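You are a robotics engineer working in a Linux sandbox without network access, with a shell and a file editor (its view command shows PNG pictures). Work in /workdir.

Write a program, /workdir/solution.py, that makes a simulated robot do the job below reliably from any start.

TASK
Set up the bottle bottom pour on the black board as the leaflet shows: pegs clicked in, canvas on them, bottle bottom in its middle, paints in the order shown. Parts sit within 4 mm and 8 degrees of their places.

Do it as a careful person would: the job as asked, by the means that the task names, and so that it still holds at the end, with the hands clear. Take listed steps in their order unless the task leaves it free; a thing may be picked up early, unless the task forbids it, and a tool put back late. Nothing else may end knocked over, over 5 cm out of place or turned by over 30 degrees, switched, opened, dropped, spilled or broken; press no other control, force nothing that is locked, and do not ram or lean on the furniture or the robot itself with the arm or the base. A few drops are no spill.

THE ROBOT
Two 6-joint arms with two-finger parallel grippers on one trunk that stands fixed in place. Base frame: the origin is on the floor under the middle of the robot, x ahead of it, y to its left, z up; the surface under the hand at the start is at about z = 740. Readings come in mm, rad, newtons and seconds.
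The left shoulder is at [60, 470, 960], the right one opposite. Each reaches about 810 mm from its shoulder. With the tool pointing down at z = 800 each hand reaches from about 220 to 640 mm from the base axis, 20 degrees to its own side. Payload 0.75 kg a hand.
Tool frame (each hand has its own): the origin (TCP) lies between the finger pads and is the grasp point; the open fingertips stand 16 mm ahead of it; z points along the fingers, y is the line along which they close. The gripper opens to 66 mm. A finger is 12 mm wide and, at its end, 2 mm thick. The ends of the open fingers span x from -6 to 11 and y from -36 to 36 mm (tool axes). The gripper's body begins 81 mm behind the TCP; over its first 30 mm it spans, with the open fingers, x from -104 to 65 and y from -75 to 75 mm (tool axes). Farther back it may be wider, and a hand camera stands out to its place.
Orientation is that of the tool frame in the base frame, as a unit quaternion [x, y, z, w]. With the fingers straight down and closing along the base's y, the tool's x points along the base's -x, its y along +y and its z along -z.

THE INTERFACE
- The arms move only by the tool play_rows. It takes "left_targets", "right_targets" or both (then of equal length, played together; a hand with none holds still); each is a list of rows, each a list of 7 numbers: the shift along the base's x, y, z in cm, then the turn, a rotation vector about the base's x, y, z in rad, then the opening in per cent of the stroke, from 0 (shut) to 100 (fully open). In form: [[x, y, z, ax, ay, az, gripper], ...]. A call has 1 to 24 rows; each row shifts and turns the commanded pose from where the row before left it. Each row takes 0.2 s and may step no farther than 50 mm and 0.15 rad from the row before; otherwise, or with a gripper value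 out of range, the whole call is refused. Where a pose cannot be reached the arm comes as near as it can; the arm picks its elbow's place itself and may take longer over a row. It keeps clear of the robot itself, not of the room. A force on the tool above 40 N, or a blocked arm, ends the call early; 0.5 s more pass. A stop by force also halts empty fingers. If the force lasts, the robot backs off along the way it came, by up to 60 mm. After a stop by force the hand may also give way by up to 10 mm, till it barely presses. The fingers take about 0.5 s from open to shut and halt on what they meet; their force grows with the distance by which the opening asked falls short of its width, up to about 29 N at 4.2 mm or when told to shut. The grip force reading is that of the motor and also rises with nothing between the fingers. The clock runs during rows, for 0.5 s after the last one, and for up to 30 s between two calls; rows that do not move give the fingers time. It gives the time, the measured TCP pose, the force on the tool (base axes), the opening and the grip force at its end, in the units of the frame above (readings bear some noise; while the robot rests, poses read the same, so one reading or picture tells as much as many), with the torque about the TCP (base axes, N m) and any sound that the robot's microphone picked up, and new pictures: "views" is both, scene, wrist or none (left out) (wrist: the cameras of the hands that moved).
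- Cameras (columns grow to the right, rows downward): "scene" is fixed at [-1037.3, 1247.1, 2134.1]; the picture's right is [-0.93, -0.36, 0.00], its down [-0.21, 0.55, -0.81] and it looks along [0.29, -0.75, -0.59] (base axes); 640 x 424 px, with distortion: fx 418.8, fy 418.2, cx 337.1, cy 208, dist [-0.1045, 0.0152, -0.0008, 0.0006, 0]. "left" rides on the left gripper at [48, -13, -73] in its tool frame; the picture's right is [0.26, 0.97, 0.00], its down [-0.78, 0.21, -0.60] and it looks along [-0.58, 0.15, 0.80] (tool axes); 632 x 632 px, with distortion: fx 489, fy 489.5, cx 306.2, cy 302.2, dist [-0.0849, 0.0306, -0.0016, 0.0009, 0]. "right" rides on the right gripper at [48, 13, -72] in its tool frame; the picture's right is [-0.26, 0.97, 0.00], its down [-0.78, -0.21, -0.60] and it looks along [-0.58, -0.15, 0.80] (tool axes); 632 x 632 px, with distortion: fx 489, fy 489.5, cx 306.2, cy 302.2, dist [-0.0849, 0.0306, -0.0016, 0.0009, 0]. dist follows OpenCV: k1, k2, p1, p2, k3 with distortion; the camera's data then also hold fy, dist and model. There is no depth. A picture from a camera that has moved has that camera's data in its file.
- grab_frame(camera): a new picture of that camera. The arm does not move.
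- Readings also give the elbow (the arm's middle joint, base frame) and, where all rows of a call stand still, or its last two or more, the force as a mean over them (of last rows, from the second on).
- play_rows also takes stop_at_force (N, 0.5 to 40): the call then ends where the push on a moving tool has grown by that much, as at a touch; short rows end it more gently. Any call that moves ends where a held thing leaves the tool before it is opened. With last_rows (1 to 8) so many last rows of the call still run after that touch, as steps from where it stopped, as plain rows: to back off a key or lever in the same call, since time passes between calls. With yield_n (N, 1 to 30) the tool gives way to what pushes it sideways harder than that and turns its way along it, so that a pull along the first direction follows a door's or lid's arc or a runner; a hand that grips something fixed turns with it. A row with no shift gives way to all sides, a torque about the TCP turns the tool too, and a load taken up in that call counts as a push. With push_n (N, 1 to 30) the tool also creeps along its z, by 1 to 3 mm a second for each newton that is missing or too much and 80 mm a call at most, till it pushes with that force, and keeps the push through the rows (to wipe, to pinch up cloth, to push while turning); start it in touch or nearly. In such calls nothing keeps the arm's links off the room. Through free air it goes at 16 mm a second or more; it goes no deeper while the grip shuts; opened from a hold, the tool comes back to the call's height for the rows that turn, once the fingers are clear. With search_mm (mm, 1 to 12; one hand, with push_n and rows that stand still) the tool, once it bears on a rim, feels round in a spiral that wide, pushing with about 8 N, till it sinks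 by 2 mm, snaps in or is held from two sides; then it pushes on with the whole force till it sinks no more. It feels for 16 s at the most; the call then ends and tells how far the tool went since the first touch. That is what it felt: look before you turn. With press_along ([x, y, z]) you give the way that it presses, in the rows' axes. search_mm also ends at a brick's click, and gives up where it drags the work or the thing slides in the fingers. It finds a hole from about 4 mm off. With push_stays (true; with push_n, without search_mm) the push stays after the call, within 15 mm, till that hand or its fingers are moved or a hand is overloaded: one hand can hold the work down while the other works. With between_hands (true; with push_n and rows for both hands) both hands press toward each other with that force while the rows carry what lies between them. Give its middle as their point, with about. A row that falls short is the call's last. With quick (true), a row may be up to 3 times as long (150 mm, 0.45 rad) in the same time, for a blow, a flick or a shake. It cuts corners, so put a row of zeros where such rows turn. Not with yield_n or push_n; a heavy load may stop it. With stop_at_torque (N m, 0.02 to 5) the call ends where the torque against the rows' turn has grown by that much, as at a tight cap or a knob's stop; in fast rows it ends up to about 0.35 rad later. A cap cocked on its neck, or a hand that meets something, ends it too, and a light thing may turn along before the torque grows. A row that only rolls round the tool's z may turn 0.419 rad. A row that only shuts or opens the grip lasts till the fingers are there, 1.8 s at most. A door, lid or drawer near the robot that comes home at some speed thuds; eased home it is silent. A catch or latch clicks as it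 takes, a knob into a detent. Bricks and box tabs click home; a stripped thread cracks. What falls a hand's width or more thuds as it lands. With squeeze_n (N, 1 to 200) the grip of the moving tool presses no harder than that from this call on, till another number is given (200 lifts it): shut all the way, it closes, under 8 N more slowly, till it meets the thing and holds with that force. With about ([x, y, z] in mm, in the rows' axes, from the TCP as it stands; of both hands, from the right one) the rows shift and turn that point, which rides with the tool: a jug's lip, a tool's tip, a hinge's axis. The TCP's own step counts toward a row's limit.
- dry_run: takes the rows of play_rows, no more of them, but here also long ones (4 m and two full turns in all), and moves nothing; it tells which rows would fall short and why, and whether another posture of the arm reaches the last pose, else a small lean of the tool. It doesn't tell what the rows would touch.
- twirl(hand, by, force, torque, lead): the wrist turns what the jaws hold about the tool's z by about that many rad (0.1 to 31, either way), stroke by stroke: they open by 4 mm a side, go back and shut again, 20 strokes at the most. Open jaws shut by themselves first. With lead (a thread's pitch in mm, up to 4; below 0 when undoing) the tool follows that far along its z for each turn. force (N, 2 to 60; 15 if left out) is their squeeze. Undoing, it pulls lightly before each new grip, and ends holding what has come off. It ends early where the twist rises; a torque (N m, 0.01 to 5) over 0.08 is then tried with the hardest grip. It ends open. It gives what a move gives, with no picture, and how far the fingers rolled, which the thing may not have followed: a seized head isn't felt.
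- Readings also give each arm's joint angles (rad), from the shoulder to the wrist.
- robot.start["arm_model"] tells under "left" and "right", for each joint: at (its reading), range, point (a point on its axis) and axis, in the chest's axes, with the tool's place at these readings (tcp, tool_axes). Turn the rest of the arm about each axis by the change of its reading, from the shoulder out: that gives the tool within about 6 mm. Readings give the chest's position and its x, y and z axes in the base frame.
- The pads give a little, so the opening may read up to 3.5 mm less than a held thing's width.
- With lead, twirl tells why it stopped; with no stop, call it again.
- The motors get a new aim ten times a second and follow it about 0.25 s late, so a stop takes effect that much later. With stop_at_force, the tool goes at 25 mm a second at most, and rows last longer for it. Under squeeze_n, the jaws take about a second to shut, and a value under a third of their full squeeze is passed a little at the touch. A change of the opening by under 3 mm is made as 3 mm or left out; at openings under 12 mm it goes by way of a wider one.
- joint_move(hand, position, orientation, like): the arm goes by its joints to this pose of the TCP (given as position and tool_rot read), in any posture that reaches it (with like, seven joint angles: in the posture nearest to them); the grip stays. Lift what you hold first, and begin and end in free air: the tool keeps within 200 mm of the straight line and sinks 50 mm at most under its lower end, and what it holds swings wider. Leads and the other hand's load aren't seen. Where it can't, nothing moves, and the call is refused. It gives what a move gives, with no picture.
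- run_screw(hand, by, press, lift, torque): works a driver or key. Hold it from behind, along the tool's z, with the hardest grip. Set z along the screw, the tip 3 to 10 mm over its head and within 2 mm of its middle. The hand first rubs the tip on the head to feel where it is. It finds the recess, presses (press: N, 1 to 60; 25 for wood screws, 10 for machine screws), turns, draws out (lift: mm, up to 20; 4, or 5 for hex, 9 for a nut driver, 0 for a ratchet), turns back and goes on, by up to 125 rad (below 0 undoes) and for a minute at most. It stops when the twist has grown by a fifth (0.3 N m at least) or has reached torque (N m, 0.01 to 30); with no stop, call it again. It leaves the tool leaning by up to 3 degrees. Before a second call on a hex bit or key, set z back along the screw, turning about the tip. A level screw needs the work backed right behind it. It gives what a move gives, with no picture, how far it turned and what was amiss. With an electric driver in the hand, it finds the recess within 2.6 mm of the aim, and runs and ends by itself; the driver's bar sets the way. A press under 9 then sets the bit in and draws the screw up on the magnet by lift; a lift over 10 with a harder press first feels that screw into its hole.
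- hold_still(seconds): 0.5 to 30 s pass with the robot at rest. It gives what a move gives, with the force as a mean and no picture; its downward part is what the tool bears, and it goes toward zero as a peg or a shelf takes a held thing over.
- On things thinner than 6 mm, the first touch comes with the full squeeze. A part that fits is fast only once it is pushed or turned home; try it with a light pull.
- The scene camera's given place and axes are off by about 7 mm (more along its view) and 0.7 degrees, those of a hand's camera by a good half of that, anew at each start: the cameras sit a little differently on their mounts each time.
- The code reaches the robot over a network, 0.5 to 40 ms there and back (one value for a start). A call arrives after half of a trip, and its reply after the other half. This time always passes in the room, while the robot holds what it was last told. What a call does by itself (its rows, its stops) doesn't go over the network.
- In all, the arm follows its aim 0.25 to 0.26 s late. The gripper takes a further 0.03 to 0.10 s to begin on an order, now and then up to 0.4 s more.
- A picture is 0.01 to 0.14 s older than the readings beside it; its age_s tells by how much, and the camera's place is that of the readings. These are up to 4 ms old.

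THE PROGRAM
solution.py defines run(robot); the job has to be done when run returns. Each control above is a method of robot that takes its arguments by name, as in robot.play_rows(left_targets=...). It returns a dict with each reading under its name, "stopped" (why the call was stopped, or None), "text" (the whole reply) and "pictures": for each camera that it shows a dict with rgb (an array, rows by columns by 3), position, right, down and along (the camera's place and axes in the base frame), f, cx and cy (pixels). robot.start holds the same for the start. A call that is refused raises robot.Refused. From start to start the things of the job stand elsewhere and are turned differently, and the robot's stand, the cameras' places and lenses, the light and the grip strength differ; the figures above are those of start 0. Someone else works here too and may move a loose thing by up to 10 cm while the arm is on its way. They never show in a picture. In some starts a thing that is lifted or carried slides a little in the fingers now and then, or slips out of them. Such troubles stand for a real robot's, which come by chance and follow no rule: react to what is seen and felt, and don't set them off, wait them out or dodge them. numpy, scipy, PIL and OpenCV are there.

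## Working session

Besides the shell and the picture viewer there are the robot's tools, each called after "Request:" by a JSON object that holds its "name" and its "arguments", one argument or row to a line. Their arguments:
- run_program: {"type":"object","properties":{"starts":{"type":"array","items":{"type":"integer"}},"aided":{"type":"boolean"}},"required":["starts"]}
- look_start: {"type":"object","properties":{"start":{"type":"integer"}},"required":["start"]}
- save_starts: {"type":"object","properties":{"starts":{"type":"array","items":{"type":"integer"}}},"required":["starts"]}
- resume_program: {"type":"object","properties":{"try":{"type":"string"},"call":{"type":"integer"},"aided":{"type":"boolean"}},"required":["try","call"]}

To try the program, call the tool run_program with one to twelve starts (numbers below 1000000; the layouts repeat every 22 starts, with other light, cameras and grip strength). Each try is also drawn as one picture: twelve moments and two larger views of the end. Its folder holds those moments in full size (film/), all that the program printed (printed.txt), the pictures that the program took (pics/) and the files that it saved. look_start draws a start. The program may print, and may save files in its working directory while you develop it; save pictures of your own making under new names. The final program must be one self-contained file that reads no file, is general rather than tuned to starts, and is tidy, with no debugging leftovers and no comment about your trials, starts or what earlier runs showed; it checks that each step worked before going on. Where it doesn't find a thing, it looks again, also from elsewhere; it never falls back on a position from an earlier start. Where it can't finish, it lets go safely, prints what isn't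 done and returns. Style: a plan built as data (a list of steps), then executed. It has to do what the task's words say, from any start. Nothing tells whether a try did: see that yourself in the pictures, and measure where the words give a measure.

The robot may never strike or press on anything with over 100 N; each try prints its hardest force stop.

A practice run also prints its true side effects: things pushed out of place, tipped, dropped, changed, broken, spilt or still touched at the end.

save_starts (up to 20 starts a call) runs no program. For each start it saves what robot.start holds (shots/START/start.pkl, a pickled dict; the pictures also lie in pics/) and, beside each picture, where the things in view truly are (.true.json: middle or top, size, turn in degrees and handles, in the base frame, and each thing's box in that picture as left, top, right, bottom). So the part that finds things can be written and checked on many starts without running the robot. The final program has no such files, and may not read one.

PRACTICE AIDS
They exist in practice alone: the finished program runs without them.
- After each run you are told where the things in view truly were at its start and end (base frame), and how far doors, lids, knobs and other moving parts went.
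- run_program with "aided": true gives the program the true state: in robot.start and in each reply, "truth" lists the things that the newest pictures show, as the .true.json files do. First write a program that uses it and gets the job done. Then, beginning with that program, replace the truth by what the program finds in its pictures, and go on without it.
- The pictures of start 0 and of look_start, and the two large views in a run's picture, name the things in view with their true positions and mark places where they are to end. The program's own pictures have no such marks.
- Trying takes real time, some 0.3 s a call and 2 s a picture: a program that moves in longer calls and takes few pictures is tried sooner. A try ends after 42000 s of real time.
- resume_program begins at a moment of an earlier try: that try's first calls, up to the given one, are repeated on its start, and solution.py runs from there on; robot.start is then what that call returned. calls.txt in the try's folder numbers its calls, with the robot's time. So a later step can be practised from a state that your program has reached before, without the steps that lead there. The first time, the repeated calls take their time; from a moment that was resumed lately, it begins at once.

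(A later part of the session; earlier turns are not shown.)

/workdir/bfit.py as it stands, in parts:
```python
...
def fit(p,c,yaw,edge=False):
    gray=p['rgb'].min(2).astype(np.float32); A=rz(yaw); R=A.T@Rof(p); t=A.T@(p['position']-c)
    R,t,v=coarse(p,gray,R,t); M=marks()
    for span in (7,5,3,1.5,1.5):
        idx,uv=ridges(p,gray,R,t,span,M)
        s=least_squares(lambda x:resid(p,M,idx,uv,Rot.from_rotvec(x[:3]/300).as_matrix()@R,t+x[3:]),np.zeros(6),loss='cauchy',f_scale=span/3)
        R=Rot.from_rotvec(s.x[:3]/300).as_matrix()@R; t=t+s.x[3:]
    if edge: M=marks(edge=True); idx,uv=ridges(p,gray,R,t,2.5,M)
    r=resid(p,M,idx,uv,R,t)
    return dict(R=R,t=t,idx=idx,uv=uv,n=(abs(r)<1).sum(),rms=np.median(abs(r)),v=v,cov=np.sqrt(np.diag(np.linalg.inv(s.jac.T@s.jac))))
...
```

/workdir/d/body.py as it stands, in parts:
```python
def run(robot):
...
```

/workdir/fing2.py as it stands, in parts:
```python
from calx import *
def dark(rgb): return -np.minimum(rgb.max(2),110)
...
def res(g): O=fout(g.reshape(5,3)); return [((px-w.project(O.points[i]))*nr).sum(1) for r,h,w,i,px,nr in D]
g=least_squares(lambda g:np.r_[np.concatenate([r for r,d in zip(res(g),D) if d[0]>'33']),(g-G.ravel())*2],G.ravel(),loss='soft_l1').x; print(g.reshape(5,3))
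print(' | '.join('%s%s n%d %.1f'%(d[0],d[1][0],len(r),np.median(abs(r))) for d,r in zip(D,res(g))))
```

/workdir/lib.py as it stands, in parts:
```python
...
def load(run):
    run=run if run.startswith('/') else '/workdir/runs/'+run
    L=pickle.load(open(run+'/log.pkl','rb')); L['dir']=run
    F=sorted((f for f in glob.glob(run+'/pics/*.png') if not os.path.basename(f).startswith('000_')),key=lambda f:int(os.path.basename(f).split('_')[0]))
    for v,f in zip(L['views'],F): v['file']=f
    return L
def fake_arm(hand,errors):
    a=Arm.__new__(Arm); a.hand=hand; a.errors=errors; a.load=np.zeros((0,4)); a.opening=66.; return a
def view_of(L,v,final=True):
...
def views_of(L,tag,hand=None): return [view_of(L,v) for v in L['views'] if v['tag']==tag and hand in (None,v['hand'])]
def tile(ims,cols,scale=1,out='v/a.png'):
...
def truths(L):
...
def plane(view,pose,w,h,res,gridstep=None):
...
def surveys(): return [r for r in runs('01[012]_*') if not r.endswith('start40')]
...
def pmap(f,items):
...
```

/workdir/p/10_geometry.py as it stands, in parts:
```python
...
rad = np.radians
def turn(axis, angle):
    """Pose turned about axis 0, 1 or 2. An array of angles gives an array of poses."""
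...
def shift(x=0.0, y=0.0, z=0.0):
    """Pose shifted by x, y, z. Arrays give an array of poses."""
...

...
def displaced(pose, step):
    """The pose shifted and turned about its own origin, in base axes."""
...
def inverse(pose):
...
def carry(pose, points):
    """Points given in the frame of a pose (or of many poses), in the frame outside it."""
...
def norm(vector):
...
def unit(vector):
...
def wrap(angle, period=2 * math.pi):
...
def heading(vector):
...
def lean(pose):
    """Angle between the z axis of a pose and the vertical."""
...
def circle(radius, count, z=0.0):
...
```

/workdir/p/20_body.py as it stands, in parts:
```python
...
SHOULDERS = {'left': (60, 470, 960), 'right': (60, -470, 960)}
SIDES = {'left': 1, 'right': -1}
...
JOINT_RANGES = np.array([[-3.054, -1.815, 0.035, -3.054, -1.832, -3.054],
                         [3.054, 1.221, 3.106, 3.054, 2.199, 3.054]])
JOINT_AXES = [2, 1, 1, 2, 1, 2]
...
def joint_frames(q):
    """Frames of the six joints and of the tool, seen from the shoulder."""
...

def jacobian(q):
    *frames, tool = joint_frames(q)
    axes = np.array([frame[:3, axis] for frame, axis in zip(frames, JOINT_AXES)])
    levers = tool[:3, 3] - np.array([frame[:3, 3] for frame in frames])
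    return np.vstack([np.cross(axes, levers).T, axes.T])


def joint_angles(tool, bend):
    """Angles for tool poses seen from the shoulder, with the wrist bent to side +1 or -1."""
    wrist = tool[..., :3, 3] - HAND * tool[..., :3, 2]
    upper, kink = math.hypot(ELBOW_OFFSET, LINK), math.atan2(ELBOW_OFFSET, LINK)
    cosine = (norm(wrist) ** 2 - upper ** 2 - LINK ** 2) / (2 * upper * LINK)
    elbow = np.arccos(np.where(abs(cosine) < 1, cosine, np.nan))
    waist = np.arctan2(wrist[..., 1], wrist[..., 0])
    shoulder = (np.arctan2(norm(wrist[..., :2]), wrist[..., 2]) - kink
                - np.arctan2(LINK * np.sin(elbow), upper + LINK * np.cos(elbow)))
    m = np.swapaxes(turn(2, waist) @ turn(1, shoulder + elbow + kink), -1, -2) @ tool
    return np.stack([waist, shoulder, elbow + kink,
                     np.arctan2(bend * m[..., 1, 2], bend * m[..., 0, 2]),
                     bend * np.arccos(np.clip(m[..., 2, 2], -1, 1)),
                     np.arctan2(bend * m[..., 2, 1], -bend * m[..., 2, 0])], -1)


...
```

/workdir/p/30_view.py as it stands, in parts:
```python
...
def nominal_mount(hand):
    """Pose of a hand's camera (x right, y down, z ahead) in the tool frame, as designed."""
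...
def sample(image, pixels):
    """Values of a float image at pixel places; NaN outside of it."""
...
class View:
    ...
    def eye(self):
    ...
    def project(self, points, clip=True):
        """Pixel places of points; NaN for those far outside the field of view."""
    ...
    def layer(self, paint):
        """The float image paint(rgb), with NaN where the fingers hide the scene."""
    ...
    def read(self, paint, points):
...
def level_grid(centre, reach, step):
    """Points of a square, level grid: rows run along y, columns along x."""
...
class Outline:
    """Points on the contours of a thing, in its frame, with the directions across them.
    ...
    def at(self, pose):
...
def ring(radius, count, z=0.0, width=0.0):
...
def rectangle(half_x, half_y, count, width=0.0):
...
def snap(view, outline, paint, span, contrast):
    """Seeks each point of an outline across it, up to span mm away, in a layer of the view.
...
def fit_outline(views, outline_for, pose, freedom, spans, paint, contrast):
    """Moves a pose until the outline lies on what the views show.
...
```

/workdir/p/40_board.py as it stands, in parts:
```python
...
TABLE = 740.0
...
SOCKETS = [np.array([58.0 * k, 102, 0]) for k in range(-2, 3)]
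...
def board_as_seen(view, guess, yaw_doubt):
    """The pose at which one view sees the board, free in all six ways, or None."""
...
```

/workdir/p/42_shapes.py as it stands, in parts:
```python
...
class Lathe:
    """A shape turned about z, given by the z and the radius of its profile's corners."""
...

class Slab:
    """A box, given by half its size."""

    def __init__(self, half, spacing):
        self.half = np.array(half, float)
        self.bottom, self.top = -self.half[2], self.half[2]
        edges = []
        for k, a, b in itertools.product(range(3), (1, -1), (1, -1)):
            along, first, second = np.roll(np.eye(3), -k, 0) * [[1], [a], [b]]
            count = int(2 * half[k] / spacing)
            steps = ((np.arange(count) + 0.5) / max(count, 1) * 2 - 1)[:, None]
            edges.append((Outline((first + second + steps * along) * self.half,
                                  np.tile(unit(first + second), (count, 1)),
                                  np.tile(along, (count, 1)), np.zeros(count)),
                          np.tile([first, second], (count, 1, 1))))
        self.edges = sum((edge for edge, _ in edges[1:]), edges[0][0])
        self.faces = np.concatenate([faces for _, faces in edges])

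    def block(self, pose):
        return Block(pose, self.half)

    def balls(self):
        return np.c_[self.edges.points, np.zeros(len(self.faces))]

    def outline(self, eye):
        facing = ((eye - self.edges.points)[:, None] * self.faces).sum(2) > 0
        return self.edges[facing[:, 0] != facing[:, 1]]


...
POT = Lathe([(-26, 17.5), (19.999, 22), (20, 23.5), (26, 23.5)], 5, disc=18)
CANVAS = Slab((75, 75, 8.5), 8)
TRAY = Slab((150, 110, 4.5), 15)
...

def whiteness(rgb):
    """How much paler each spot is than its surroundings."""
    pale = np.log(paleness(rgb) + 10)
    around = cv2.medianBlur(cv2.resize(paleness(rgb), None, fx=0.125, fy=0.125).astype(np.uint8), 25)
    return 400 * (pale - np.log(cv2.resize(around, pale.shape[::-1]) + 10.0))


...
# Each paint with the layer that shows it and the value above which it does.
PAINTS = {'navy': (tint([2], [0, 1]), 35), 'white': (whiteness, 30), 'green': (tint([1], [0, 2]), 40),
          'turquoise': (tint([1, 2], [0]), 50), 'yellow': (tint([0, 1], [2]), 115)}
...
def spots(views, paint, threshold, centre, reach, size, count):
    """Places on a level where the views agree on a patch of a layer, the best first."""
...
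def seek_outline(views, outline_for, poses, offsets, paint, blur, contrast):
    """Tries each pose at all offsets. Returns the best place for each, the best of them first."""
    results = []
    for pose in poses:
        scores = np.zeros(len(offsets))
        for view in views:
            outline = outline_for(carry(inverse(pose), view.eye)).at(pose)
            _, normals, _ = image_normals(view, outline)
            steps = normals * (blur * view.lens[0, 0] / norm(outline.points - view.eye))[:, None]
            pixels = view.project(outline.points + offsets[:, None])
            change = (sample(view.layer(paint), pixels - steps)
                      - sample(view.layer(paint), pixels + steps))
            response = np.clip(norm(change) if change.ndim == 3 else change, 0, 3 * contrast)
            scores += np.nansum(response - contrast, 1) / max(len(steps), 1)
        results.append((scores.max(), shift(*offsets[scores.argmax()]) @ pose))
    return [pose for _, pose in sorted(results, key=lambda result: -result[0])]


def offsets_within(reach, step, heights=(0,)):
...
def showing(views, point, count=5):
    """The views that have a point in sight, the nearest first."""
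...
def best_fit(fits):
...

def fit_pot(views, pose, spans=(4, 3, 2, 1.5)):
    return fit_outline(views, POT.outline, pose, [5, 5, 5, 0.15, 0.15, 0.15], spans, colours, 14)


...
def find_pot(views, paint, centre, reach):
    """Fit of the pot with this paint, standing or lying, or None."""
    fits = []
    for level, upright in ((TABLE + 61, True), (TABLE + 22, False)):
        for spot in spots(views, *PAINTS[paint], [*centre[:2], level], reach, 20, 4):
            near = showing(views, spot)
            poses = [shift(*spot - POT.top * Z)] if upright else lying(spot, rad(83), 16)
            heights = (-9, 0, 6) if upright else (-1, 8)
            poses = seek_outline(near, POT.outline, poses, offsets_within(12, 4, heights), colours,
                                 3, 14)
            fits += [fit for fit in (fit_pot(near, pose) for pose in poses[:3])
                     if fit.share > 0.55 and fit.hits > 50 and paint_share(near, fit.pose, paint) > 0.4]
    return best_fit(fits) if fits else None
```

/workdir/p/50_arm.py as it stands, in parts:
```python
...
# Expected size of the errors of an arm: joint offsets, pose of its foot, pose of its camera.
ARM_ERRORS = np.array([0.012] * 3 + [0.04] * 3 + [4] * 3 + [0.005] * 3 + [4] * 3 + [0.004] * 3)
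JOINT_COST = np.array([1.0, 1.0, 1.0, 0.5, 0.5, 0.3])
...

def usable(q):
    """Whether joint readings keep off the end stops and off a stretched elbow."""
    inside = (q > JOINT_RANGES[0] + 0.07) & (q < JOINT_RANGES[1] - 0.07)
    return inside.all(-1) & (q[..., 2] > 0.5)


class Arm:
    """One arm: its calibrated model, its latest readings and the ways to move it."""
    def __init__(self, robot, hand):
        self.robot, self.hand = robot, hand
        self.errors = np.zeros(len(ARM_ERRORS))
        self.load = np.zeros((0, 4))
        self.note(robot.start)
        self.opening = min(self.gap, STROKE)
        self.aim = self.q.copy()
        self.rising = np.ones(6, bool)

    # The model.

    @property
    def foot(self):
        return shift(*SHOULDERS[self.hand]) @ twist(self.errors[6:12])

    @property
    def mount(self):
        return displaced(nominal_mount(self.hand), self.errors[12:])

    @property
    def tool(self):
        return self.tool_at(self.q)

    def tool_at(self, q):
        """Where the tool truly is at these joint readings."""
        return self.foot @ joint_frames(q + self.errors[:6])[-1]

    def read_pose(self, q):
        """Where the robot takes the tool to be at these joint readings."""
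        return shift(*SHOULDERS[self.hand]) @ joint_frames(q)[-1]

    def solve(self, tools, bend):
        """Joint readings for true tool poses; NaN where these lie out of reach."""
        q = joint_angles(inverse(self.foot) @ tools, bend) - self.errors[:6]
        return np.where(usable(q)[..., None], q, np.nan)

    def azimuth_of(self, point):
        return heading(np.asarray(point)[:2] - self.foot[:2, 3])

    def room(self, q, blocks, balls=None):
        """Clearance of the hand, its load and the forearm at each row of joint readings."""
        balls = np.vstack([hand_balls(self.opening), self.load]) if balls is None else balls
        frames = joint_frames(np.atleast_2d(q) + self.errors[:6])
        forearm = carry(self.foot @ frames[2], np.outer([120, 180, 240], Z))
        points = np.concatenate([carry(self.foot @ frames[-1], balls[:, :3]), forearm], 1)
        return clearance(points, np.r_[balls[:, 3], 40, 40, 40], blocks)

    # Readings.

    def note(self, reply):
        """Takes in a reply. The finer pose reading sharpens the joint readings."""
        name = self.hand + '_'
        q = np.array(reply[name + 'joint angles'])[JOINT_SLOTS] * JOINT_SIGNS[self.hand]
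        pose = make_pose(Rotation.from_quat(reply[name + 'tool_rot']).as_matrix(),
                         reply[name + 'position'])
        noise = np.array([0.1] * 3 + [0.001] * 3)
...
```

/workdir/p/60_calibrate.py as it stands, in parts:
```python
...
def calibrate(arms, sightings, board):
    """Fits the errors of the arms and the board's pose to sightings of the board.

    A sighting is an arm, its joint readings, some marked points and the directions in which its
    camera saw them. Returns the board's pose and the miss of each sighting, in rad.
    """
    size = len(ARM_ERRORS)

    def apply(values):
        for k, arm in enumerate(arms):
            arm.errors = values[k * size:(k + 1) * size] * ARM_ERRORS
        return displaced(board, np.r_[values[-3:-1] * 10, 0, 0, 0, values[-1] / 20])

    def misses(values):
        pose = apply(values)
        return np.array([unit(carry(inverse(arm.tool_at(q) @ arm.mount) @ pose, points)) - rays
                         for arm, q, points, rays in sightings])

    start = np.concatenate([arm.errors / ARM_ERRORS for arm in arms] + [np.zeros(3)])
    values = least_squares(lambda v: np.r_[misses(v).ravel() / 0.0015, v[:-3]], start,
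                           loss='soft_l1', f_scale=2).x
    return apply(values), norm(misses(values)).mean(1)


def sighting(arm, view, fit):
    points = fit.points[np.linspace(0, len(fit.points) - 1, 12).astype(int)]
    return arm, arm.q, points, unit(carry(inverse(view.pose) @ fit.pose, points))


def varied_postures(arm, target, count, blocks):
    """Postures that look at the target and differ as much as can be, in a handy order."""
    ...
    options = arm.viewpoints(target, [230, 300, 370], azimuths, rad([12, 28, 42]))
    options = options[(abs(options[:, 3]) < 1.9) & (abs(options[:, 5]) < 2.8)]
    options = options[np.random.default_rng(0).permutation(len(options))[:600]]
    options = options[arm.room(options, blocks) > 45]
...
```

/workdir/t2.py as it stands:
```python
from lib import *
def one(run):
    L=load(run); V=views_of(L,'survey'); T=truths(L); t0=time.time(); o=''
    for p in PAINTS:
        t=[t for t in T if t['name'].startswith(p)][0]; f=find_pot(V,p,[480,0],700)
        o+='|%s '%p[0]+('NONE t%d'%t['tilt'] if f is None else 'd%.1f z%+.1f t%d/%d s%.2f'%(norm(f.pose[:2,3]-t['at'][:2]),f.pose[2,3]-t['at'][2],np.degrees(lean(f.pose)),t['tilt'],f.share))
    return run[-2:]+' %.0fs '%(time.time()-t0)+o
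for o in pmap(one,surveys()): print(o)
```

```bash
cd /workdir && python - <<'E'
s=open('p/20_body.py').read()
old=s[s.index('def jacobian(q):'):s.index('def joint_angles(tool, bend):')]
s=s.replace(old,'''def jacobian(q):
    """How the tool shifts and turns with each joint."""
    *frames, tool = joint_frames(q)
    axes = np.stack([frame[..., :3, axis] for frame, axis in zip(frames, JOINT_AXES)], -2)
    levers = np.stack([(tool - frame)[..., :3, 3] for frame in frames], -2)
    return np.swapaxes(np.concatenate([np.cross(axes, levers), axes], -1), -1, -2)


''')
open('p/20_body.py','w').write(s)
s=open('p/50_arm.py').read()
s=s.replace("[4] * 3 + [0.005] * 3 + [4] * 3 + [0.004] * 3)","[6] * 3 + [0.005] * 3 + [4] * 3 + [0.005] * 3)")
old=s[s.index("    @property\n    def foot(self):"):s.index("    def azimuth_of(self, point):")]
s=s.replace(old,'''    @property
    def mount(self):
        return displaced(nominal_mount(self.hand), self.errors[12:])

    @property
    def tool(self):
        return self.tool_at(self.q)

    def slip(self, q):
        """How far the true joint angles lie from these readings."""
        shove, swivel = self.errors[6:9], self.errors[9:12]
        tip = joint_frames(q)[-1][..., :3, 3]
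        weights = np.array([0.001] * 3 + [0.5] * 3)
        error = np.concatenate([shove + np.cross(swivel, tip), swivel + 0 * tip], -1) * weights
        slopes = jacobian(q) * weights[:, None]
        across = np.swapaxes(slopes, -1, -2)
        return self.errors[:6] + np.linalg.solve(across @ slopes + 1e-4 * np.eye(6),
                                                 across @ error[..., None])[..., 0]

    def tool_at(self, q):
        """Where the tool truly is at these joint readings."""
        return self.read_pose(q + self.slip(q))

    def read_pose(self, q):
        """Where the robot takes the tool to be at these joint readings."""
        return self.foot @ joint_frames(q)[-1]

    def solve(self, tools, bend):
        """Joint readings for true tool poses; NaN where these lie out of reach."""
        true = joint_angles(inverse(self.foot) @ tools, bend)
        near = usable(true - self.errors[:6], 0)
        q = np.where(near[..., None], true - self.errors[:6], np.nan)
        for _ in range(3):
            q[near] = true[near] - self.slip(q[near])
        return np.where(usable(q)[..., None], q, np.nan)

''')
s=s.replace("        self.robot, self.hand = robot, hand\n","        self.robot, self.hand = robot, hand\n        self.foot = shift(*SHOULDERS[hand])\n")
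s=s.replace('''def usable(q):
    """Whether joint readings keep off the end stops and off a stretched elbow."""
    inside = (q > JOINT_RANGES[0] + 0.07) & (q < JOINT_RANGES[1] - 0.07)
    return inside.all(-1) & (q[..., 2] > 0.5)''','''def usable(q, margin=0.07):
    """Whether joint readings keep off the end stops and off a stretched elbow."""
    inside = (q > JOINT_RANGES[0] + margin) & (q < JOINT_RANGES[1] - margin)
    return inside.all(-1) & (q[..., 2] > 0.45 + margin)''')
s=s.replace("frames = joint_frames(np.atleast_2d(q) + self.errors[:6])","frames = joint_frames(np.atleast_2d(q + self.slip(np.asarray(q))))")
open('p/50_arm.py','w').write(s)
s=open('p/60_calibrate.py').read()
old=s[s.index("    def misses(values):"):s.index("def sighting(")]
s=s.replace(old,'''    def misses(values):
        pose = apply(values)
        return np.concatenate([
            unit(np.einsum('nij,nkj->nki', (inverse(arm.tool_at(q) @ arm.mount) @ pose)[:, :3],
                           np.insert(points, 3, 1, 2))) - rays for arm, q, points, rays in stacks])

    stacks = [(arm, *map(np.array, zip(*sightings[arm]))) for arm in arms if sightings[arm]]
    start = np.concatenate([arm.errors / ARM_ERRORS for arm in arms] + [np.zeros(3)])
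    values = least_squares(lambda v: np.r_[misses(v).ravel() / 0.0015, v[:-3]], start,
                           loss='cauchy', f_scale=2).x
    return apply(values), norm(misses(values)).mean(1)


''')
s=s.replace("""    A sighting is an arm, its joint readings, some marked points and the directions in which its
    camera saw them.""","""    An arm's sighting holds its joint readings, some marked points and the directions in which its
    camera saw them.""")
s=s.replace("    return arm, arm.q, points, unit(","    return arm.q, points, unit(")
s=s.replace("    options = options[(abs(options[:, 3]) < 1.9) & (abs(options[:, 5]) < 2.8)]","    options = options[(abs(options[:, 3]) < 1.9) & (abs(options[:, 5]) < 2.8)\n                      & (options[:, 2] > 0.7) & (abs(options[:, 4]) > 0.35)]")
s=s.replace("loss='cauchy'","loss='soft_l1'")
open('p/60_calibrate.py','w').write(s)
s=open('lib.py').read()
s=s.replace("a.hand=hand; a.errors=errors;","a.hand=hand; a.foot=shift(*SHOULDERS[hand]); a.errors=errors;")
s=s.replace("    return L\n","    if os.path.exists(run+'/recal.pkl'): L.update(pickle.load(open(run+'/recal.pkl','rb')))\n    return L\n",1)
open('lib.py','w').write(s)
E
cat > recal.py <<'E'
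from lib import *
def one(run):
    L=load(run); arms={h:fake_arm(h,L['errors'][h].copy()) for h in SIDES}; S={a:[] for a in arms.values()}
    for v in L['views']:
        if v['tag']!='cal' or abs(v['q'][4])<.25 or v['q'][2]<.5: continue
        w=view_of(L,v); a=arms[v['hand']]; a.q=v['q']; f=board_as_seen(w,L['board'],0); S[a].append(sighting(a,w,f))
    t=time.time(); b,m=calibrate(list(arms.values()),S,L['board']); t=time.time()-t
    pickle.dump(dict(board=b,errors={h:a.errors for h,a in arms.items()}),open(run+'/recal.pkl','wb'))
    B=[t for t in truths(L) if 'black' in t['name']][0]
    return '%s %.1fs n%d mean %.2f max %.1f off %s %.1f'%(run[-2:],t,len(m),m.mean()*1e3,m.max()*1e3,(b[:2,3]-B['centre'][:2]).round(1),np.degrees(heading(b[:,0]))-B['yaw'])
for o in pmap(one,surveys()): print(o)
E
OMP_NUM_THREADS=1 python recal.py | tail -12; sed -i 's/^from calx import/from lib import/' fing2.py; python fing2.py | tail -7
```

```text
31 0.6s n20 mean 0.78 max 2.6 off [-1.4 -3. ] -0.0
32 0.3s n22 mean 1.69 max 13.0 off [ 1.7 -1.2] -0.4
33 0.7s n18 mean 3.52 max 10.7 off [ 13.1 -23.8] -1.3
34 0.6s n20 mean 0.48 max 0.9 off [-2.4 -0.5] 0.0
35 0.3s n21 mean 0.42 max 0.9 off [-2.4 -0.2] 0.2
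36 0.4s n17 mean 0.39 max 0.6 off [-0.6  1. ] 0.4
37 0.2s n21 mean 0.41 max 0.9 off [-4.6 -1.1] 0.2
38 0.5s n19 mean 0.46 max 0.9 off [ 4.6 -0.4] 0.3
39 0.4s n18 mean 0.36 max 0.6 off [-4.6 -2.4] -0.7
41 0.3s n20 mean 0.57 max 1.3 off [4.5 5.2] 0.7
42 0.3s n23 mean 0.54 max 1.0 off [-2.6  0.3] -0.0
43 0.4s n20 mean 0.55 max 1.1 off [-1.9 -1.5] -0.3
[[  8.3   35.31  16.  ]
 [  7.97  33.05  16.28]
 [ -1.77  33.07  16.41]
 [ 19.45  59.27 -39.88]
 [-21.94  38.71 -39.79]]
23l n50 1.8 | 23r n49 0.8 | 24l n49 1.0 | 24r n48 0.8 | 25l n51 0.4 | 25r n48 1.8 | 26l n51 1.7 | 26r n47 1.8 | 27l n49 1.8 | 27r n48 1.1 | 28l n47 2.3 | 28r n48 0.8 | 29l n44 1.7 | 29r n46 1.7 | 30l n49 1.3 | 30r n48 0.3 | 31l n48 1.3 | 31r n47 1.5 | 32l n47 1.3 | 32r n50 1.6 | 33l n50 2.1 | 33r n50 3.5 | 34l n48 1.0 | 34r n48 0.4 | 35l n52 0.8 | 35r n48 0.9 | 36l n47 2.0 | 36r n52 1.1 | 37l n52 0.4 | 37r n49 1.2 | 38l n48 1.0 | 38r n48 1.1 | 39l n49 1.0 | 39r n49 1.4 | 41l n43 1.0 | 41r n49 0.8 | 42l n48 0.5 | 42r n50 1.9 | 43l n52 2.0 | 43r n50 0.9
```

```bash
cd /workdir
OMP_NUM_THREADS=1 python t2.py 2>&1 | awk -F'|' '{o=$1; for(i=2;i<=NF;i++){split($i,a," "); d=substr(a[2],2)+0; s=substr(a[5],2)+0; if(a[2]=="NONE"||d>6||s<0.72) o=o"|"$i}; print o}'
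cat > t3.py <<'E'
from lib import *
rows={}
for run in surveys():
    L=load(run); V=views_of(L,'survey'); T=truths(L)
    for t in T:
        if 'paint pot' in t['name'] and 'board' not in t['name']:
            p=t['name'].split()[0]; near=showing(V,t['at'])
            P=t['at']+[0,0,26] if t['tilt']<10 else t['at']
            for v in near:
                c=v.read(colours,P[None])[0]
                if np.isfinite(c).all(): rows.setdefault((p,t['tilt']>10),[]).append([*c]+[v.read(PAINTS[k][0],P[None])[0] for k in PAINTS])
print(list(PAINTS))
for k in sorted(rows):
    print(k,*[np.percentile(rows[k],p,0).round().astype(int) for p in (10,50,90)])
E
python t3.py | sed 's/  */ /g'
```

```text
t0 4s 
23 4s |w d0.7 z-0.6 t0/0 s0.61
24 4s |w NONE t0
25 4s 
26 4s |w d2.1 z-0.4 t0/0 s0.68
27 4s 
28 4s |n d297.8 z+12.7 t0/83 s0.88
29 4s |w d3.2 z-0.4 t0/0 s0.57|g d3.7 z-0.6 t1/0 s0.68
30 4s |n d95.1 z+13.3 t0/83 s0.85|w d0.5 z-1.1 t0/0 s0.62
31 4s |n d324.5 z+14.2 t0/83 s0.89
32 4s |w d2.8 z-2.0 t0/0 s0.61
33 3s |n NONE t83|w NONE t0|g NONE t0|t NONE t0|y d3.8 z-7.3 t0/0 s0.62
34 4s 
35 4s |w d1.8 z-1.3 t0/0 s0.68
36 4s 
37 4s |n d188.8 z-0.4 t1/0 s0.91
38 4s 
39 4s |w d4.3 z-0.9 t0/0 s0.65|y d6.1 z-0.8 t83/83 s0.88
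41 4s 
42 4s |w d2.9 z-1.1 t0/0 s0.71
43 4s |w d2.9 z-1.0 t0/0 s0.58
['navy', 'white', 'green', 'turquoise', 'yellow']
('green', False) [ 67 182 29 -1136 -524 139 -55 35] [ 80 208 40 -858 -441 151 -45 45] [ 98 240 61 -595 -232 157 -35 55]
('green', True) [ 75 193 25 -1222 -548 101 -62 41] [ 78 198 34 -922 -479 144 -55 55] [ 123 210 88 -404 -177 149 -41 62]
('navy', False) [ 31 33 90 82 -515 -383 -2 -387] [ 40 41 109 138 -442 -304 4 -307] [ 72 77 134 153 -61 -124 8 -124]
('navy', True) [ 29 34 92 13 -556 -378 -5 -408] [ 48 49 113 121 -411 -233 6 -250] [205 202 216 152 143 -22 13 -22]
('turquoise', False) [ 8 163 186 22 -860 -49 114 -277] [ 26 183 215 33 -528 -38 179 -241] [ 96 219 243 41 -137 -24 200 -157]
('turquoise', True) [ 14 159 184 2 -721 -54 41 -261] [ 41 190 225 32 -471 -37 167 -234] [212 253 255 44 42 -2 199 -41]
('white', False) [218 213 206 -19 145 -11 -18 -7] [241 237 235 -2 182 -3 -1 0] [255 255 255 5 317 0 4 10]
('white', True) [221 212 208 -8 98 -7 -7 -2] [253 253 253 0 155 0 -1 0] [255 255 255 0 183 0 0 2]
('yellow', False) [ 222 185 26 -1486 -553 -52 -262 144] [ 244 210 49 -843 -342 -34 -223 166] [ 255 238 82 -438 -209 -13 -168 178]
('yellow', True) [ 204 181 26 -1264 -540 -48 -248 61] [ 247 222 71 -559 -309 -25 -187 157] [ 255 246 170 -119 49 -3 -85 178]
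```

```bash
cd /workdir && sed -i "s/'navy': (tint(\[2\], \[0, 1\]), 35)/'navy': (tint([2], [0, 1]), 65)/" p/42_shapes.py && cat > t3.py <<'E'
from lib import *
ims=[]
for run in ('012_start34','012_start41','012_start39','012_start38'):
    L=load(run); V=views_of(L,'survey'); t=[t for t in truths(L) if 'bottle' in t['name']][0]
    for v in showing(V,t['at'],4):
        c=v.project(t['at'][None])[0]; ims.append(cv2.resize(cv2.getRectSubPix(v.rgb,(120,120),tuple(map(float,c))),None,fx=2.6,fy=2.6,interpolation=cv2.INTER_CUBIC))
tile(ims[:15],5)
E
python t3.py; ls runs/007_start0/pics/*.png | wc -l; python - <<'E'
import cv2,glob,numpy as np
F=sorted(glob.glob('/workdir/runs/007_start0/pics/*right.png'))
print([f[-13:-10] for f in F])
E
```

```text
41
['000', '012', '013', '014', '016', '017', '018', '025', '028', '032', '035', '039', '042', '046', '052', '111', '116', '119', '123', '128', '132', '136', '139']
```

View /workdir/v/a.png

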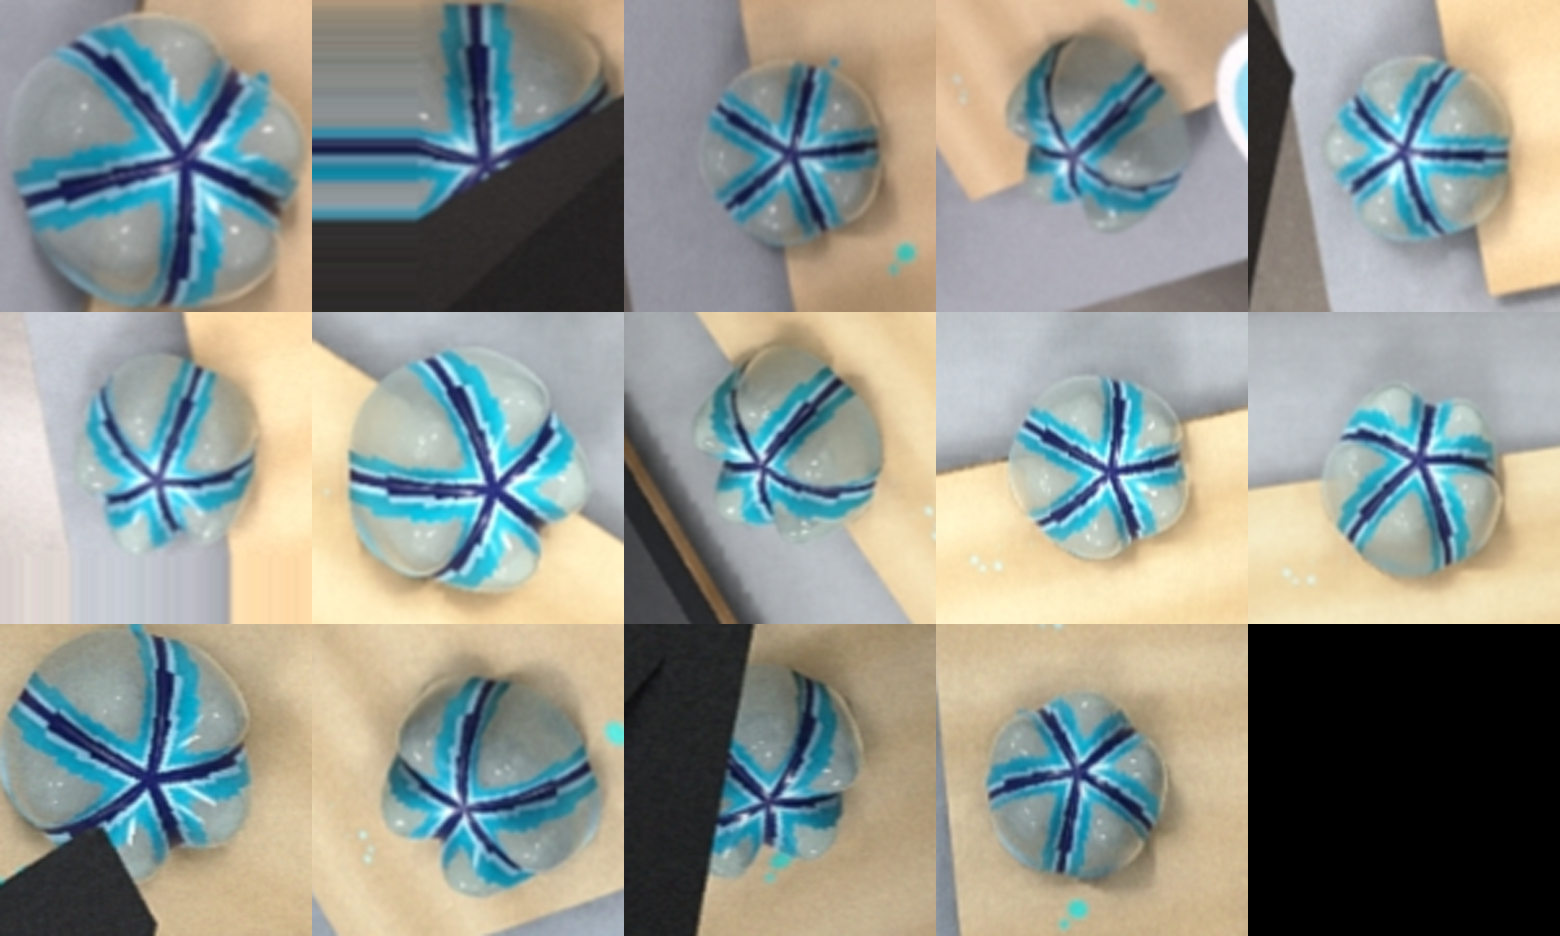

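```bash
cd /workdir && python - <<'E'
s=open('p/42_shapes.py').read()
s=s.replace('''class Slab:''','''class Dome(Lathe):
    """The bottle bottom, which is told by the five dark lines in its grooves."""

    def __init__(self):
        super().__init__([(-12.5, 28.5), (-2, 28), (7, 24), (12.5, 17)], 5)
        self.set(7.5, 0.0, 1 / 60)

    def set(self, a, b, c):
        out = np.arange(4, 24.1, 2)
        groove = Outline(np.c_[out, 0 * out, a - b * out - c * out ** 2], np.tile(Y, (len(out), 1)),
                         unit(X - np.outer(b + 2 * c * out, Z)), np.full(len(out), 2.5))
        self.star = sum((groove.at(turn(2, rad(72 * k))) for k in range(1, 5)), groove)

    def outline(self, eye):
        facing = (np.cross(self.star.along, self.star.across) * unit(eye - self.star.points)).sum(1)
        return self.star[facing > 0.45]


class Slab:''')
s=s.replace("CANVAS = Slab","PLAIN_POT = Lathe(POT.profile, 5)\nDOME = Dome()\nCANVAS = Slab")
s=s.replace('''def whiteness(rgb):''','''def darkness(rgb):
    return -rgb[..., 1]


def whiteness(rgb):''')
s=s.replace('''            change = (sample(view.layer(paint), pixels - steps)
                      - sample(view.layer(paint), pixels + steps))
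''','''            inner, outer = (sample(view.layer(paint), pixels + k * steps) for k in (-1, 1))
            if outline.width.any():
                inner, outer = sample(view.layer(paint), pixels), np.maximum(inner, outer)
            change = inner - outer
''')
s=s.replace('''def fit_pot(views, pose, spans=(4, 3, 2, 1.5)):
    return fit_outline(views, POT.outline, pose, [5, 5, 5, 0.15, 0.15, 0.15], spans, colours, 14)
''','''def pot_shape(paint):
    return PLAIN_POT if paint == 'white' else POT


def fit_pot(views, paint, pose, spans=(4, 3, 2, 1.5)):
    return fit_outline(views, pot_shape(paint).outline, pose, [5, 5, 5, 0.15, 0.15, 0.15], spans,
                       colours, 14)


def fit_dome(views, pose, spans=(4, 3, 2, 1.5, 1.5)):
    return fit_outline(views, DOME.outline, pose, [5, 5, 5, 0.15, 0.15, 0.15], spans, darkness, 25)
''')
s=s.replace("poses = seek_outline(near, POT.outline, poses, offsets_within(12, 4, heights), colours,\n                                 3, 14)","poses = seek_outline(near, pot_shape(paint).outline, poses,\n                                 offsets_within(12, 4, heights), colours, 3, 14)")
s=s.replace("(fit_pot(near, pose) for pose in poses[:3])","(fit_pot(near, paint, pose) for pose in poses[:3])")
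s+='''

def find_dome(views, centre, reach):
    fits = []
    for spot in spots(views, PAINTS['turquoise'][0], 30, [*centre[:2], centre[2] + 5], reach, 24, 4):
        near = showing(views, spot)
        poses = shift(*spot - 5 * Z) @ turn(2, rad(np.arange(0, 72, 9)))
        poses = seek_outline(near, DOME.outline, poses, offsets_within(12, 2, (-9, -4.5, 0, 4.5)),
                             darkness, 3, 20)
        fits += [fit for fit in (fit_dome(near, pose) for pose in poses[:2])
                 if fit.share > 0.6 and fit.hits > 40]
    return best_fit(fits) if fits else None
'''
open('p/42_shapes.py','w').write(s)
E
cat > t3.py <<'E'
from lib import *
def one(run):
    L=load(run); V=views_of(L,'survey'); t=[t for t in truths(L) if 'bottle' in t['name']][0]; f=find_dome(V,[480,0,761],700)
    if f is None: return run[-2:]+' NONE'
    o='%s d%.1f z%+.1f t%d/%d y%d s%.2f'%(run[-2:],norm(f.pose[:2,3]-t['at'][:2]),f.pose[2,3]-t['at'][2],np.degrees(lean(f.pose)),t['tilt'],np.degrees(wrap(heading(f.pose[:,0])-t['yw'],rad(72))),f.share)
    if t['tilt']==0 and run[-2:]>'33' and run[-2]!='t':
        P=shift(*f.pose[:2,3],t['at'][2])@turn(2,heading(f.pose[:,0])); M=[]
        for v in showing(V,t['at']):
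            O=DOME.outline(carry(inverse(f.pose),v.eye)); i,px,nr,c=snap(v,O.at(f.pose),darkness,2,25); M.append((v,O.points[i],px,nr))
        def res(x):
            r=[]
            for v,p,px,nr in M:
                R=norm(p[:,:2]); p=np.c_[p[:,:2],x[0]-x[1]*R/20-x[2]*(R/20)**2]; r.append(((px-v.project(carry(P@shift(x[3],x[4],0)@turn(2,x[5]/50),p)))*nr).sum(1))
            return np.concatenate(r)
        r=least_squares(res,[7.5,0,6,0,0,0],loss='soft_l1'); o+=' %s rms %.2f'%(r.x[:3],np.std(r.fun))
    return o
print(' | '.join(pmap(one,surveys())))
E
OMP_NUM_THREADS=1 python t3.py
```

```text
t0 d1.7 z+0.6 t0/0 y0 s0.94 | 23 d1.1 z+1.4 t13/15 y0 s0.82 | 24 d2.4 z+0.4 t0/0 y0 s0.93 | 25 d3.8 z+0.4 t1/0 y0 s0.91 | 26 d1.0 z+1.2 t1/0 y0 s0.95 | 27 d4.3 z+1.4 t1/0 y0 s0.91 | 28 d1.2 z-0.3 t12/13 y-1 s0.90 | 29 d3.5 z+0.3 t0/0 y0 s0.78 | 30 d0.3 z+0.2 t11/15 y0 s0.89 | 31 d2.5 z+1.5 t13/12 y1 s0.81 | 32 d2.3 z+1.1 t0/0 y0 s0.83 | 33 d2.8 z-5.6 t2/0 y0 s0.73 | 34 d3.8 z-0.1 t0/0 y0 s0.92 [  4.72 -11.56  16.09] rms 0.45 | 35 d1.9 z+0.9 t1/0 y0 s0.97 [  5.11 -12.44  16.55] rms 0.36 | 36 d1.3 z+0.8 t0/0 y0 s0.90 [  5.89 -10.37  15.52] rms 0.44 | 37 d1.5 z+0.5 t1/0 y0 s0.91 [  5.56 -10.1   15.16] rms 0.44 | 38 d4.7 z+0.7 t0/0 y0 s0.93 [  5.64 -10.58  15.54] rms 0.44 | 39 d4.2 z+1.0 t0/0 y0 s0.94 [  5.62 -11.41  15.98] rms 0.48 | 41 d2.4 z+2.5 t13/13 y0 s0.88 | 42 d3.4 z+0.4 t0/0 y0 s0.82 [  5.27 -10.97  16.06] rms 0.40 | 43 d5.4 z+0.5 t0/0 y1 s0.92 [ 5.87 -9.38 14.81] rms 0.49
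```

```bash
cd /workdir && python - <<'E'
s=open('p/42_shapes.py').read()
old=s[s.index("        self.set(7.5"):s.index("        self.star = sum(")]
s=s.replace(old,'''        out = np.arange(4, 24.1, 2)
        groove = Outline(np.c_[out, 0 * out, 7.3 - out ** 3 / 1200], np.tile(Y, (len(out), 1)),
                         unit(X - np.outer(out ** 2 / 400, Z)), np.full(len(out), 2.5))
''')
open('p/42_shapes.py','w').write(s)
E
cat > t3.py <<'E'
from lib import *
ims=[]; o=[]
for run in surveys():
    L=load(run); t=[t for t in truths(L) if 'leaflet' in t['name']][0]; o.append('%d,%d,%d'%(*t['centre'][:2],t['yaw']))
    if run[-2:] in('36','41'):
        P=shift(*t['at'][:2],740)@turn(2,t['yw'])@shift(0,-97,0)@turn(0,rad(60))@shift(0,155,0)
        V=views_of(L,'leaflet')+views_of(L,'survey')+views_of(L,'cal')
        if run[-2:]=='36': ims.append(plane(V[0],P,230,170,0.66,10)); ims.append(plane(V[1],P,230,170,0.66,10))
        for v in showing(V,carry(P,[126,-85,0]),1): ims.append(plane(v,P@shift(126,-85,0),70,56,0.22,10))
print(' '.join(o)); tile(ims,2)
E
python t3.py
```

```text
786,-30,-93 848,-65,-88 784,-26,-98 753,-78,-96 760,-61,-84 743,-123,-87 824,111,-92 834,-1,-92 797,-42,-98 779,-78,-84 771,-13,-99 785,11,-103 774,32,-93 763,-143,-94 750,178,-94 807,-146,-83 743,-55,-89 782,-102,-88 753,-12,-82 875,99,-95 780,-22,-82
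```

View /workdir/v/a.png

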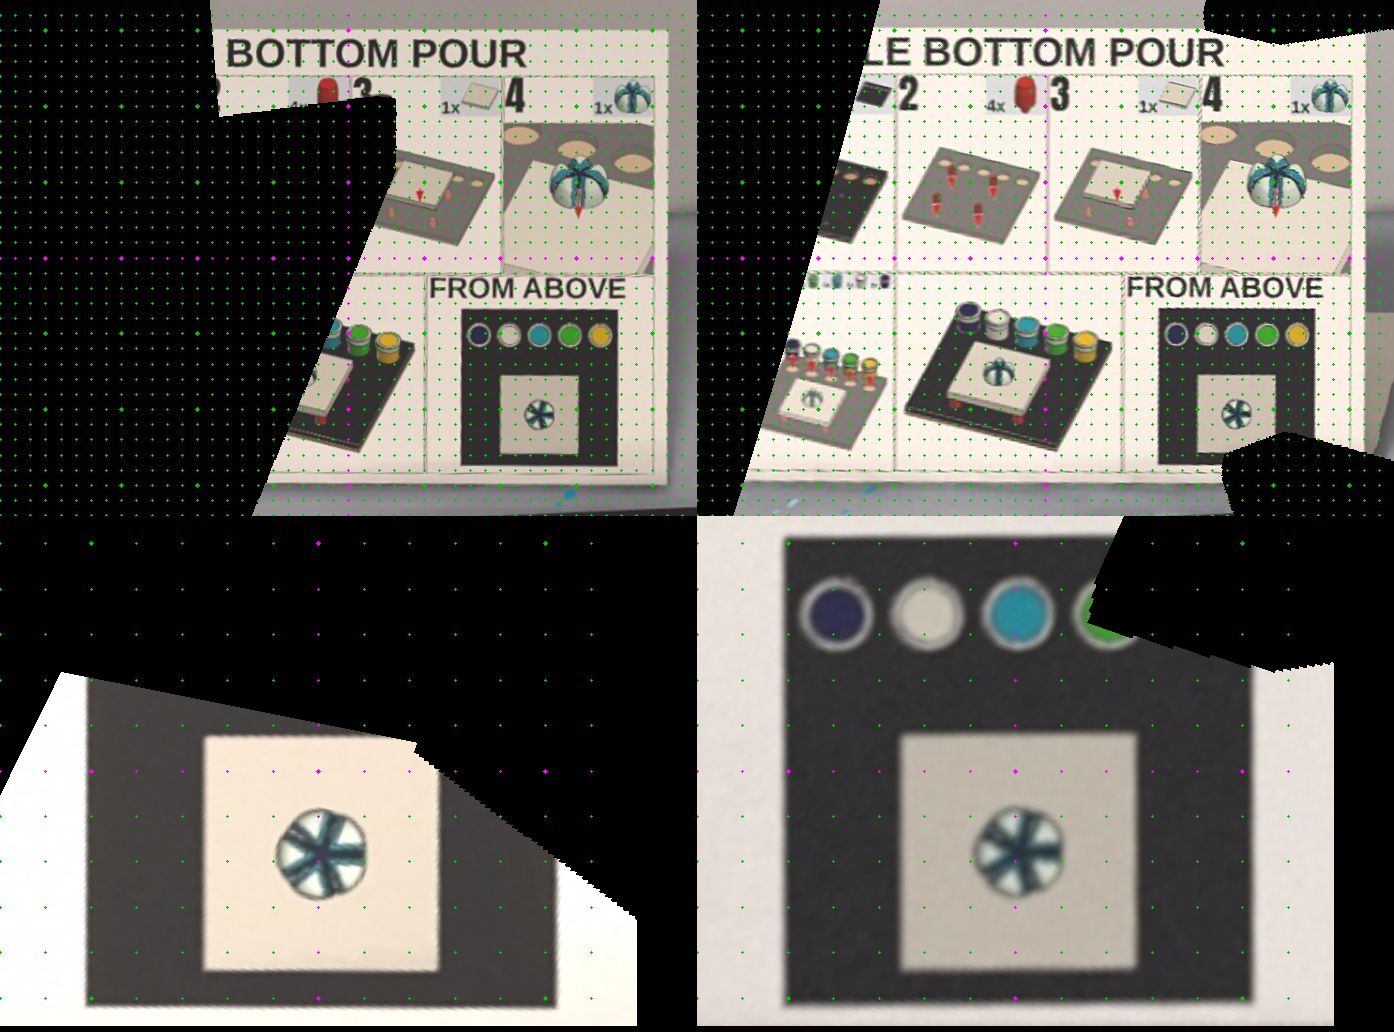

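```bash
cd /workdir && cat >> p/42_shapes.py <<'E'


def scan(views, outline_for, centre, reach, yaws, paint, contrast):
    """The likeliest level poses of a large thing anywhere within reach of a place."""
    tiles = level_grid(centre, max(round(reach / 100 - 0.5), 0) * 100, 100).reshape(-1, 3)
    poses = [shift(*tile) @ turn(2, yaw) for tile in tiles for yaw in yaws]
    poses = seek_outline(views, outline_for, poses, offsets_within(50, 12.5), paint, 9, contrast)
    poses = [pose @ turn(2, rad(more)) for pose in poses[:4] for more in (-4, 0, 4)]
    return seek_outline(views, outline_for, poses, offsets_within(9, 3), paint, 3, contrast)[:4]


def fit_canvas(views, pose, spans=(5, 3, 2, 1.5, 1.5)):
    return fit_outline(views, CANVAS.outline, pose, [6, 6, 6, 0.1, 0.1, 0.1], spans, colours, 14)


def find_canvas(views, centre, reach):
    poses = scan(views, CANVAS.outline, centre, reach, rad(np.arange(0, 90, 10)), colours, 14)
    fit = best_fit(fit_canvas(views, pose) for pose in poses)
    return fit if fit.share > 0.6 and fit.hits > 70 else None


def find_trays(views):
    """Poses of the wooden boards that the parts lie on and around."""
    trays = []
    for spot in spots(views, woodenness, 50, [500, 0, TABLE + TRAY.top], 700, 100, 3):
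        near = showing(views, spot, 7)
        poses = scan(near, TRAY.outline, spot, 150, rad(np.arange(0, 180, 10)), woodenness, 25)
        fit = best_fit(fit_outline(near, TRAY.outline, pose, [6, 6, 0.5, 0, 0, 0.1], (6, 4, 2, 2),
                                   woodenness, 25) for pose in poses)
        if fit.share > 0.45 and all(norm(fit.pose[:3, 3] - tray[:3, 3]) > 200 for tray in trays):
            trays.append(fit.pose)
    return trays


# The leaflet's frame lies on the table under the middle of its lower edge, with y toward its back.
# Its last picture shows the finished board from above.
SHEET = turn(0, rad(60)) @ shift(y=155)
PLAN_VIEW, PLAN_SCALE = SHEET @ shift(126.3, -84.8), 0.3433


def plan_outline(eye):
    pale = sum((ring(8, 10).at(shift(*socket * PLAN_SCALE)) for socket in SOCKETS),
               rectangle(26, 26, 8).at(shift(y=-17.8)))
    pale.across = -pale.across
    return (rectangle(51.5, 51.5, 14) + pale).at(PLAN_VIEW)


def find_leaflet(views):
    outline = plan_outline(None)
    poses = scan(views, lambda eye: outline, [700, 0, TABLE], 350, rad(np.arange(-120, -59, 10)),
                 darkness, 25)
    fit = best_fit(fit_outline(views, lambda eye: outline, pose, [8, 8, 1, 0, 0, 0.1],
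                               (5, 3, 2, 1.5), darkness, 25) for pose in poses)
    return fit if fit.share > 0.7 and fit.hits > 90 else None


def paint_order(views, leaflet):
    """The paints as the leaflet shows them in the sockets, or None if the views don't tell."""
    order = []
    for socket in SOCKETS:
        disc = carry(leaflet @ PLAN_VIEW, circle(2.5, 6) + socket * PLAN_SCALE)
        seen = np.concatenate([view.read(colours, disc) for view in views])
        seen = seen[np.isfinite(seen[:, 0])]
        if not len(seen):
            return None
        strength = {paint: layer(np.median(seen, 0)) / threshold
                    for paint, (layer, threshold) in PAINTS.items() if paint != 'white'}
        order.append(max(strength, key=strength.get) if max(strength.values()) > 0.6 else 'white')
    return order if len(set(order)) == len(order) else None
E
cat > t3.py <<'E'
from lib import *
def one(run):
    L=load(run); V=views_of(L,'survey'); T=truths(L); o=run[-2:]; t0=time.time()
    def cmp(P,t,per): return 'd%.1f y%.1f'%(norm(P[:2,3]-t['at'][:2]),np.degrees(wrap(heading(P[:,0])-t['yw'],rad(per))))
    trays=find_trays(V); o+=' %.0fs n%d'%(time.time()-t0,len(trays)); t0=time.time()
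    for n in ('canvas board','paint pot board'):
        t=[t for t in T if t['name']==n][0]; P=min(trays,key=lambda P:norm(P[:2,3]-t['at'][:2])); o+=' '+cmp(P@turn(2,rad(90)),t,180)
        if n=='canvas board': C=P
    t=[t for t in T if t['name']=='small blank canvas'][0]; f=find_canvas(showing(V,C[:3,3],7),[*C[:2,3],787.5],150); o+=' |C %.0fs '%(time.time()-t0); t0=time.time()
    o+='NONE' if f is None else cmp(f.pose,t,90)+' z%.1f t%.1f s%.2f'%(f.pose[2,3],np.degrees(lean(f.pose)),f.share)
    W=views_of(L,'leaflet'); t=[t for t in T if 'leaflet' in t['name']][0]; f=find_leaflet(W); o+=' |L %.0fs '%(time.time()-t0)
    o+='NONE' if f is None else cmp(f.pose@shift(y=97),t,360)+' s%.2f h%d '%(f.share,f.hits)+''.join(p[0] for p in paint_order(W,f.pose) or '?')
    return o
for o in pmap(one,surveys()): print(o)
E
OMP_NUM_THREADS=1 python t3.py
```

```text
multiprocessing.pool.RemoteTraceback: 
"""
Traceback (most recent call last):
  File "/workdir/t3.py", line 7, in one
    t=[t for t in T if t['name']==n][0]; P=min(trays,key=lambda P:norm(P[:2,3]-t['at'][:2])); o+=' '+cmp(P@turn(2,rad(90)),t,180)
                                           ~~~^^^^^^^^^^^^^^^^^^^^^^^^^^^^^^^^^^^^^^^^^^^^^^
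ValueError: min() iterable argument is empty
"""

The above exception was the direct cause of the following exception:

Traceback (most recent call last):
  File "/workdir/t3.py", line 14, in <module>
    for o in pmap(one,surveys()): print(o)
             ~~~~^^^^^^^^^^^^^^^
  File "/workdir/lib.py", line 51, in pmap
    with mp.Pool(2) as P: return P.map(f,items,1)
                                 ~~~~~^^^^^^^^^^^
ValueError: min() iterable argument is empty
```

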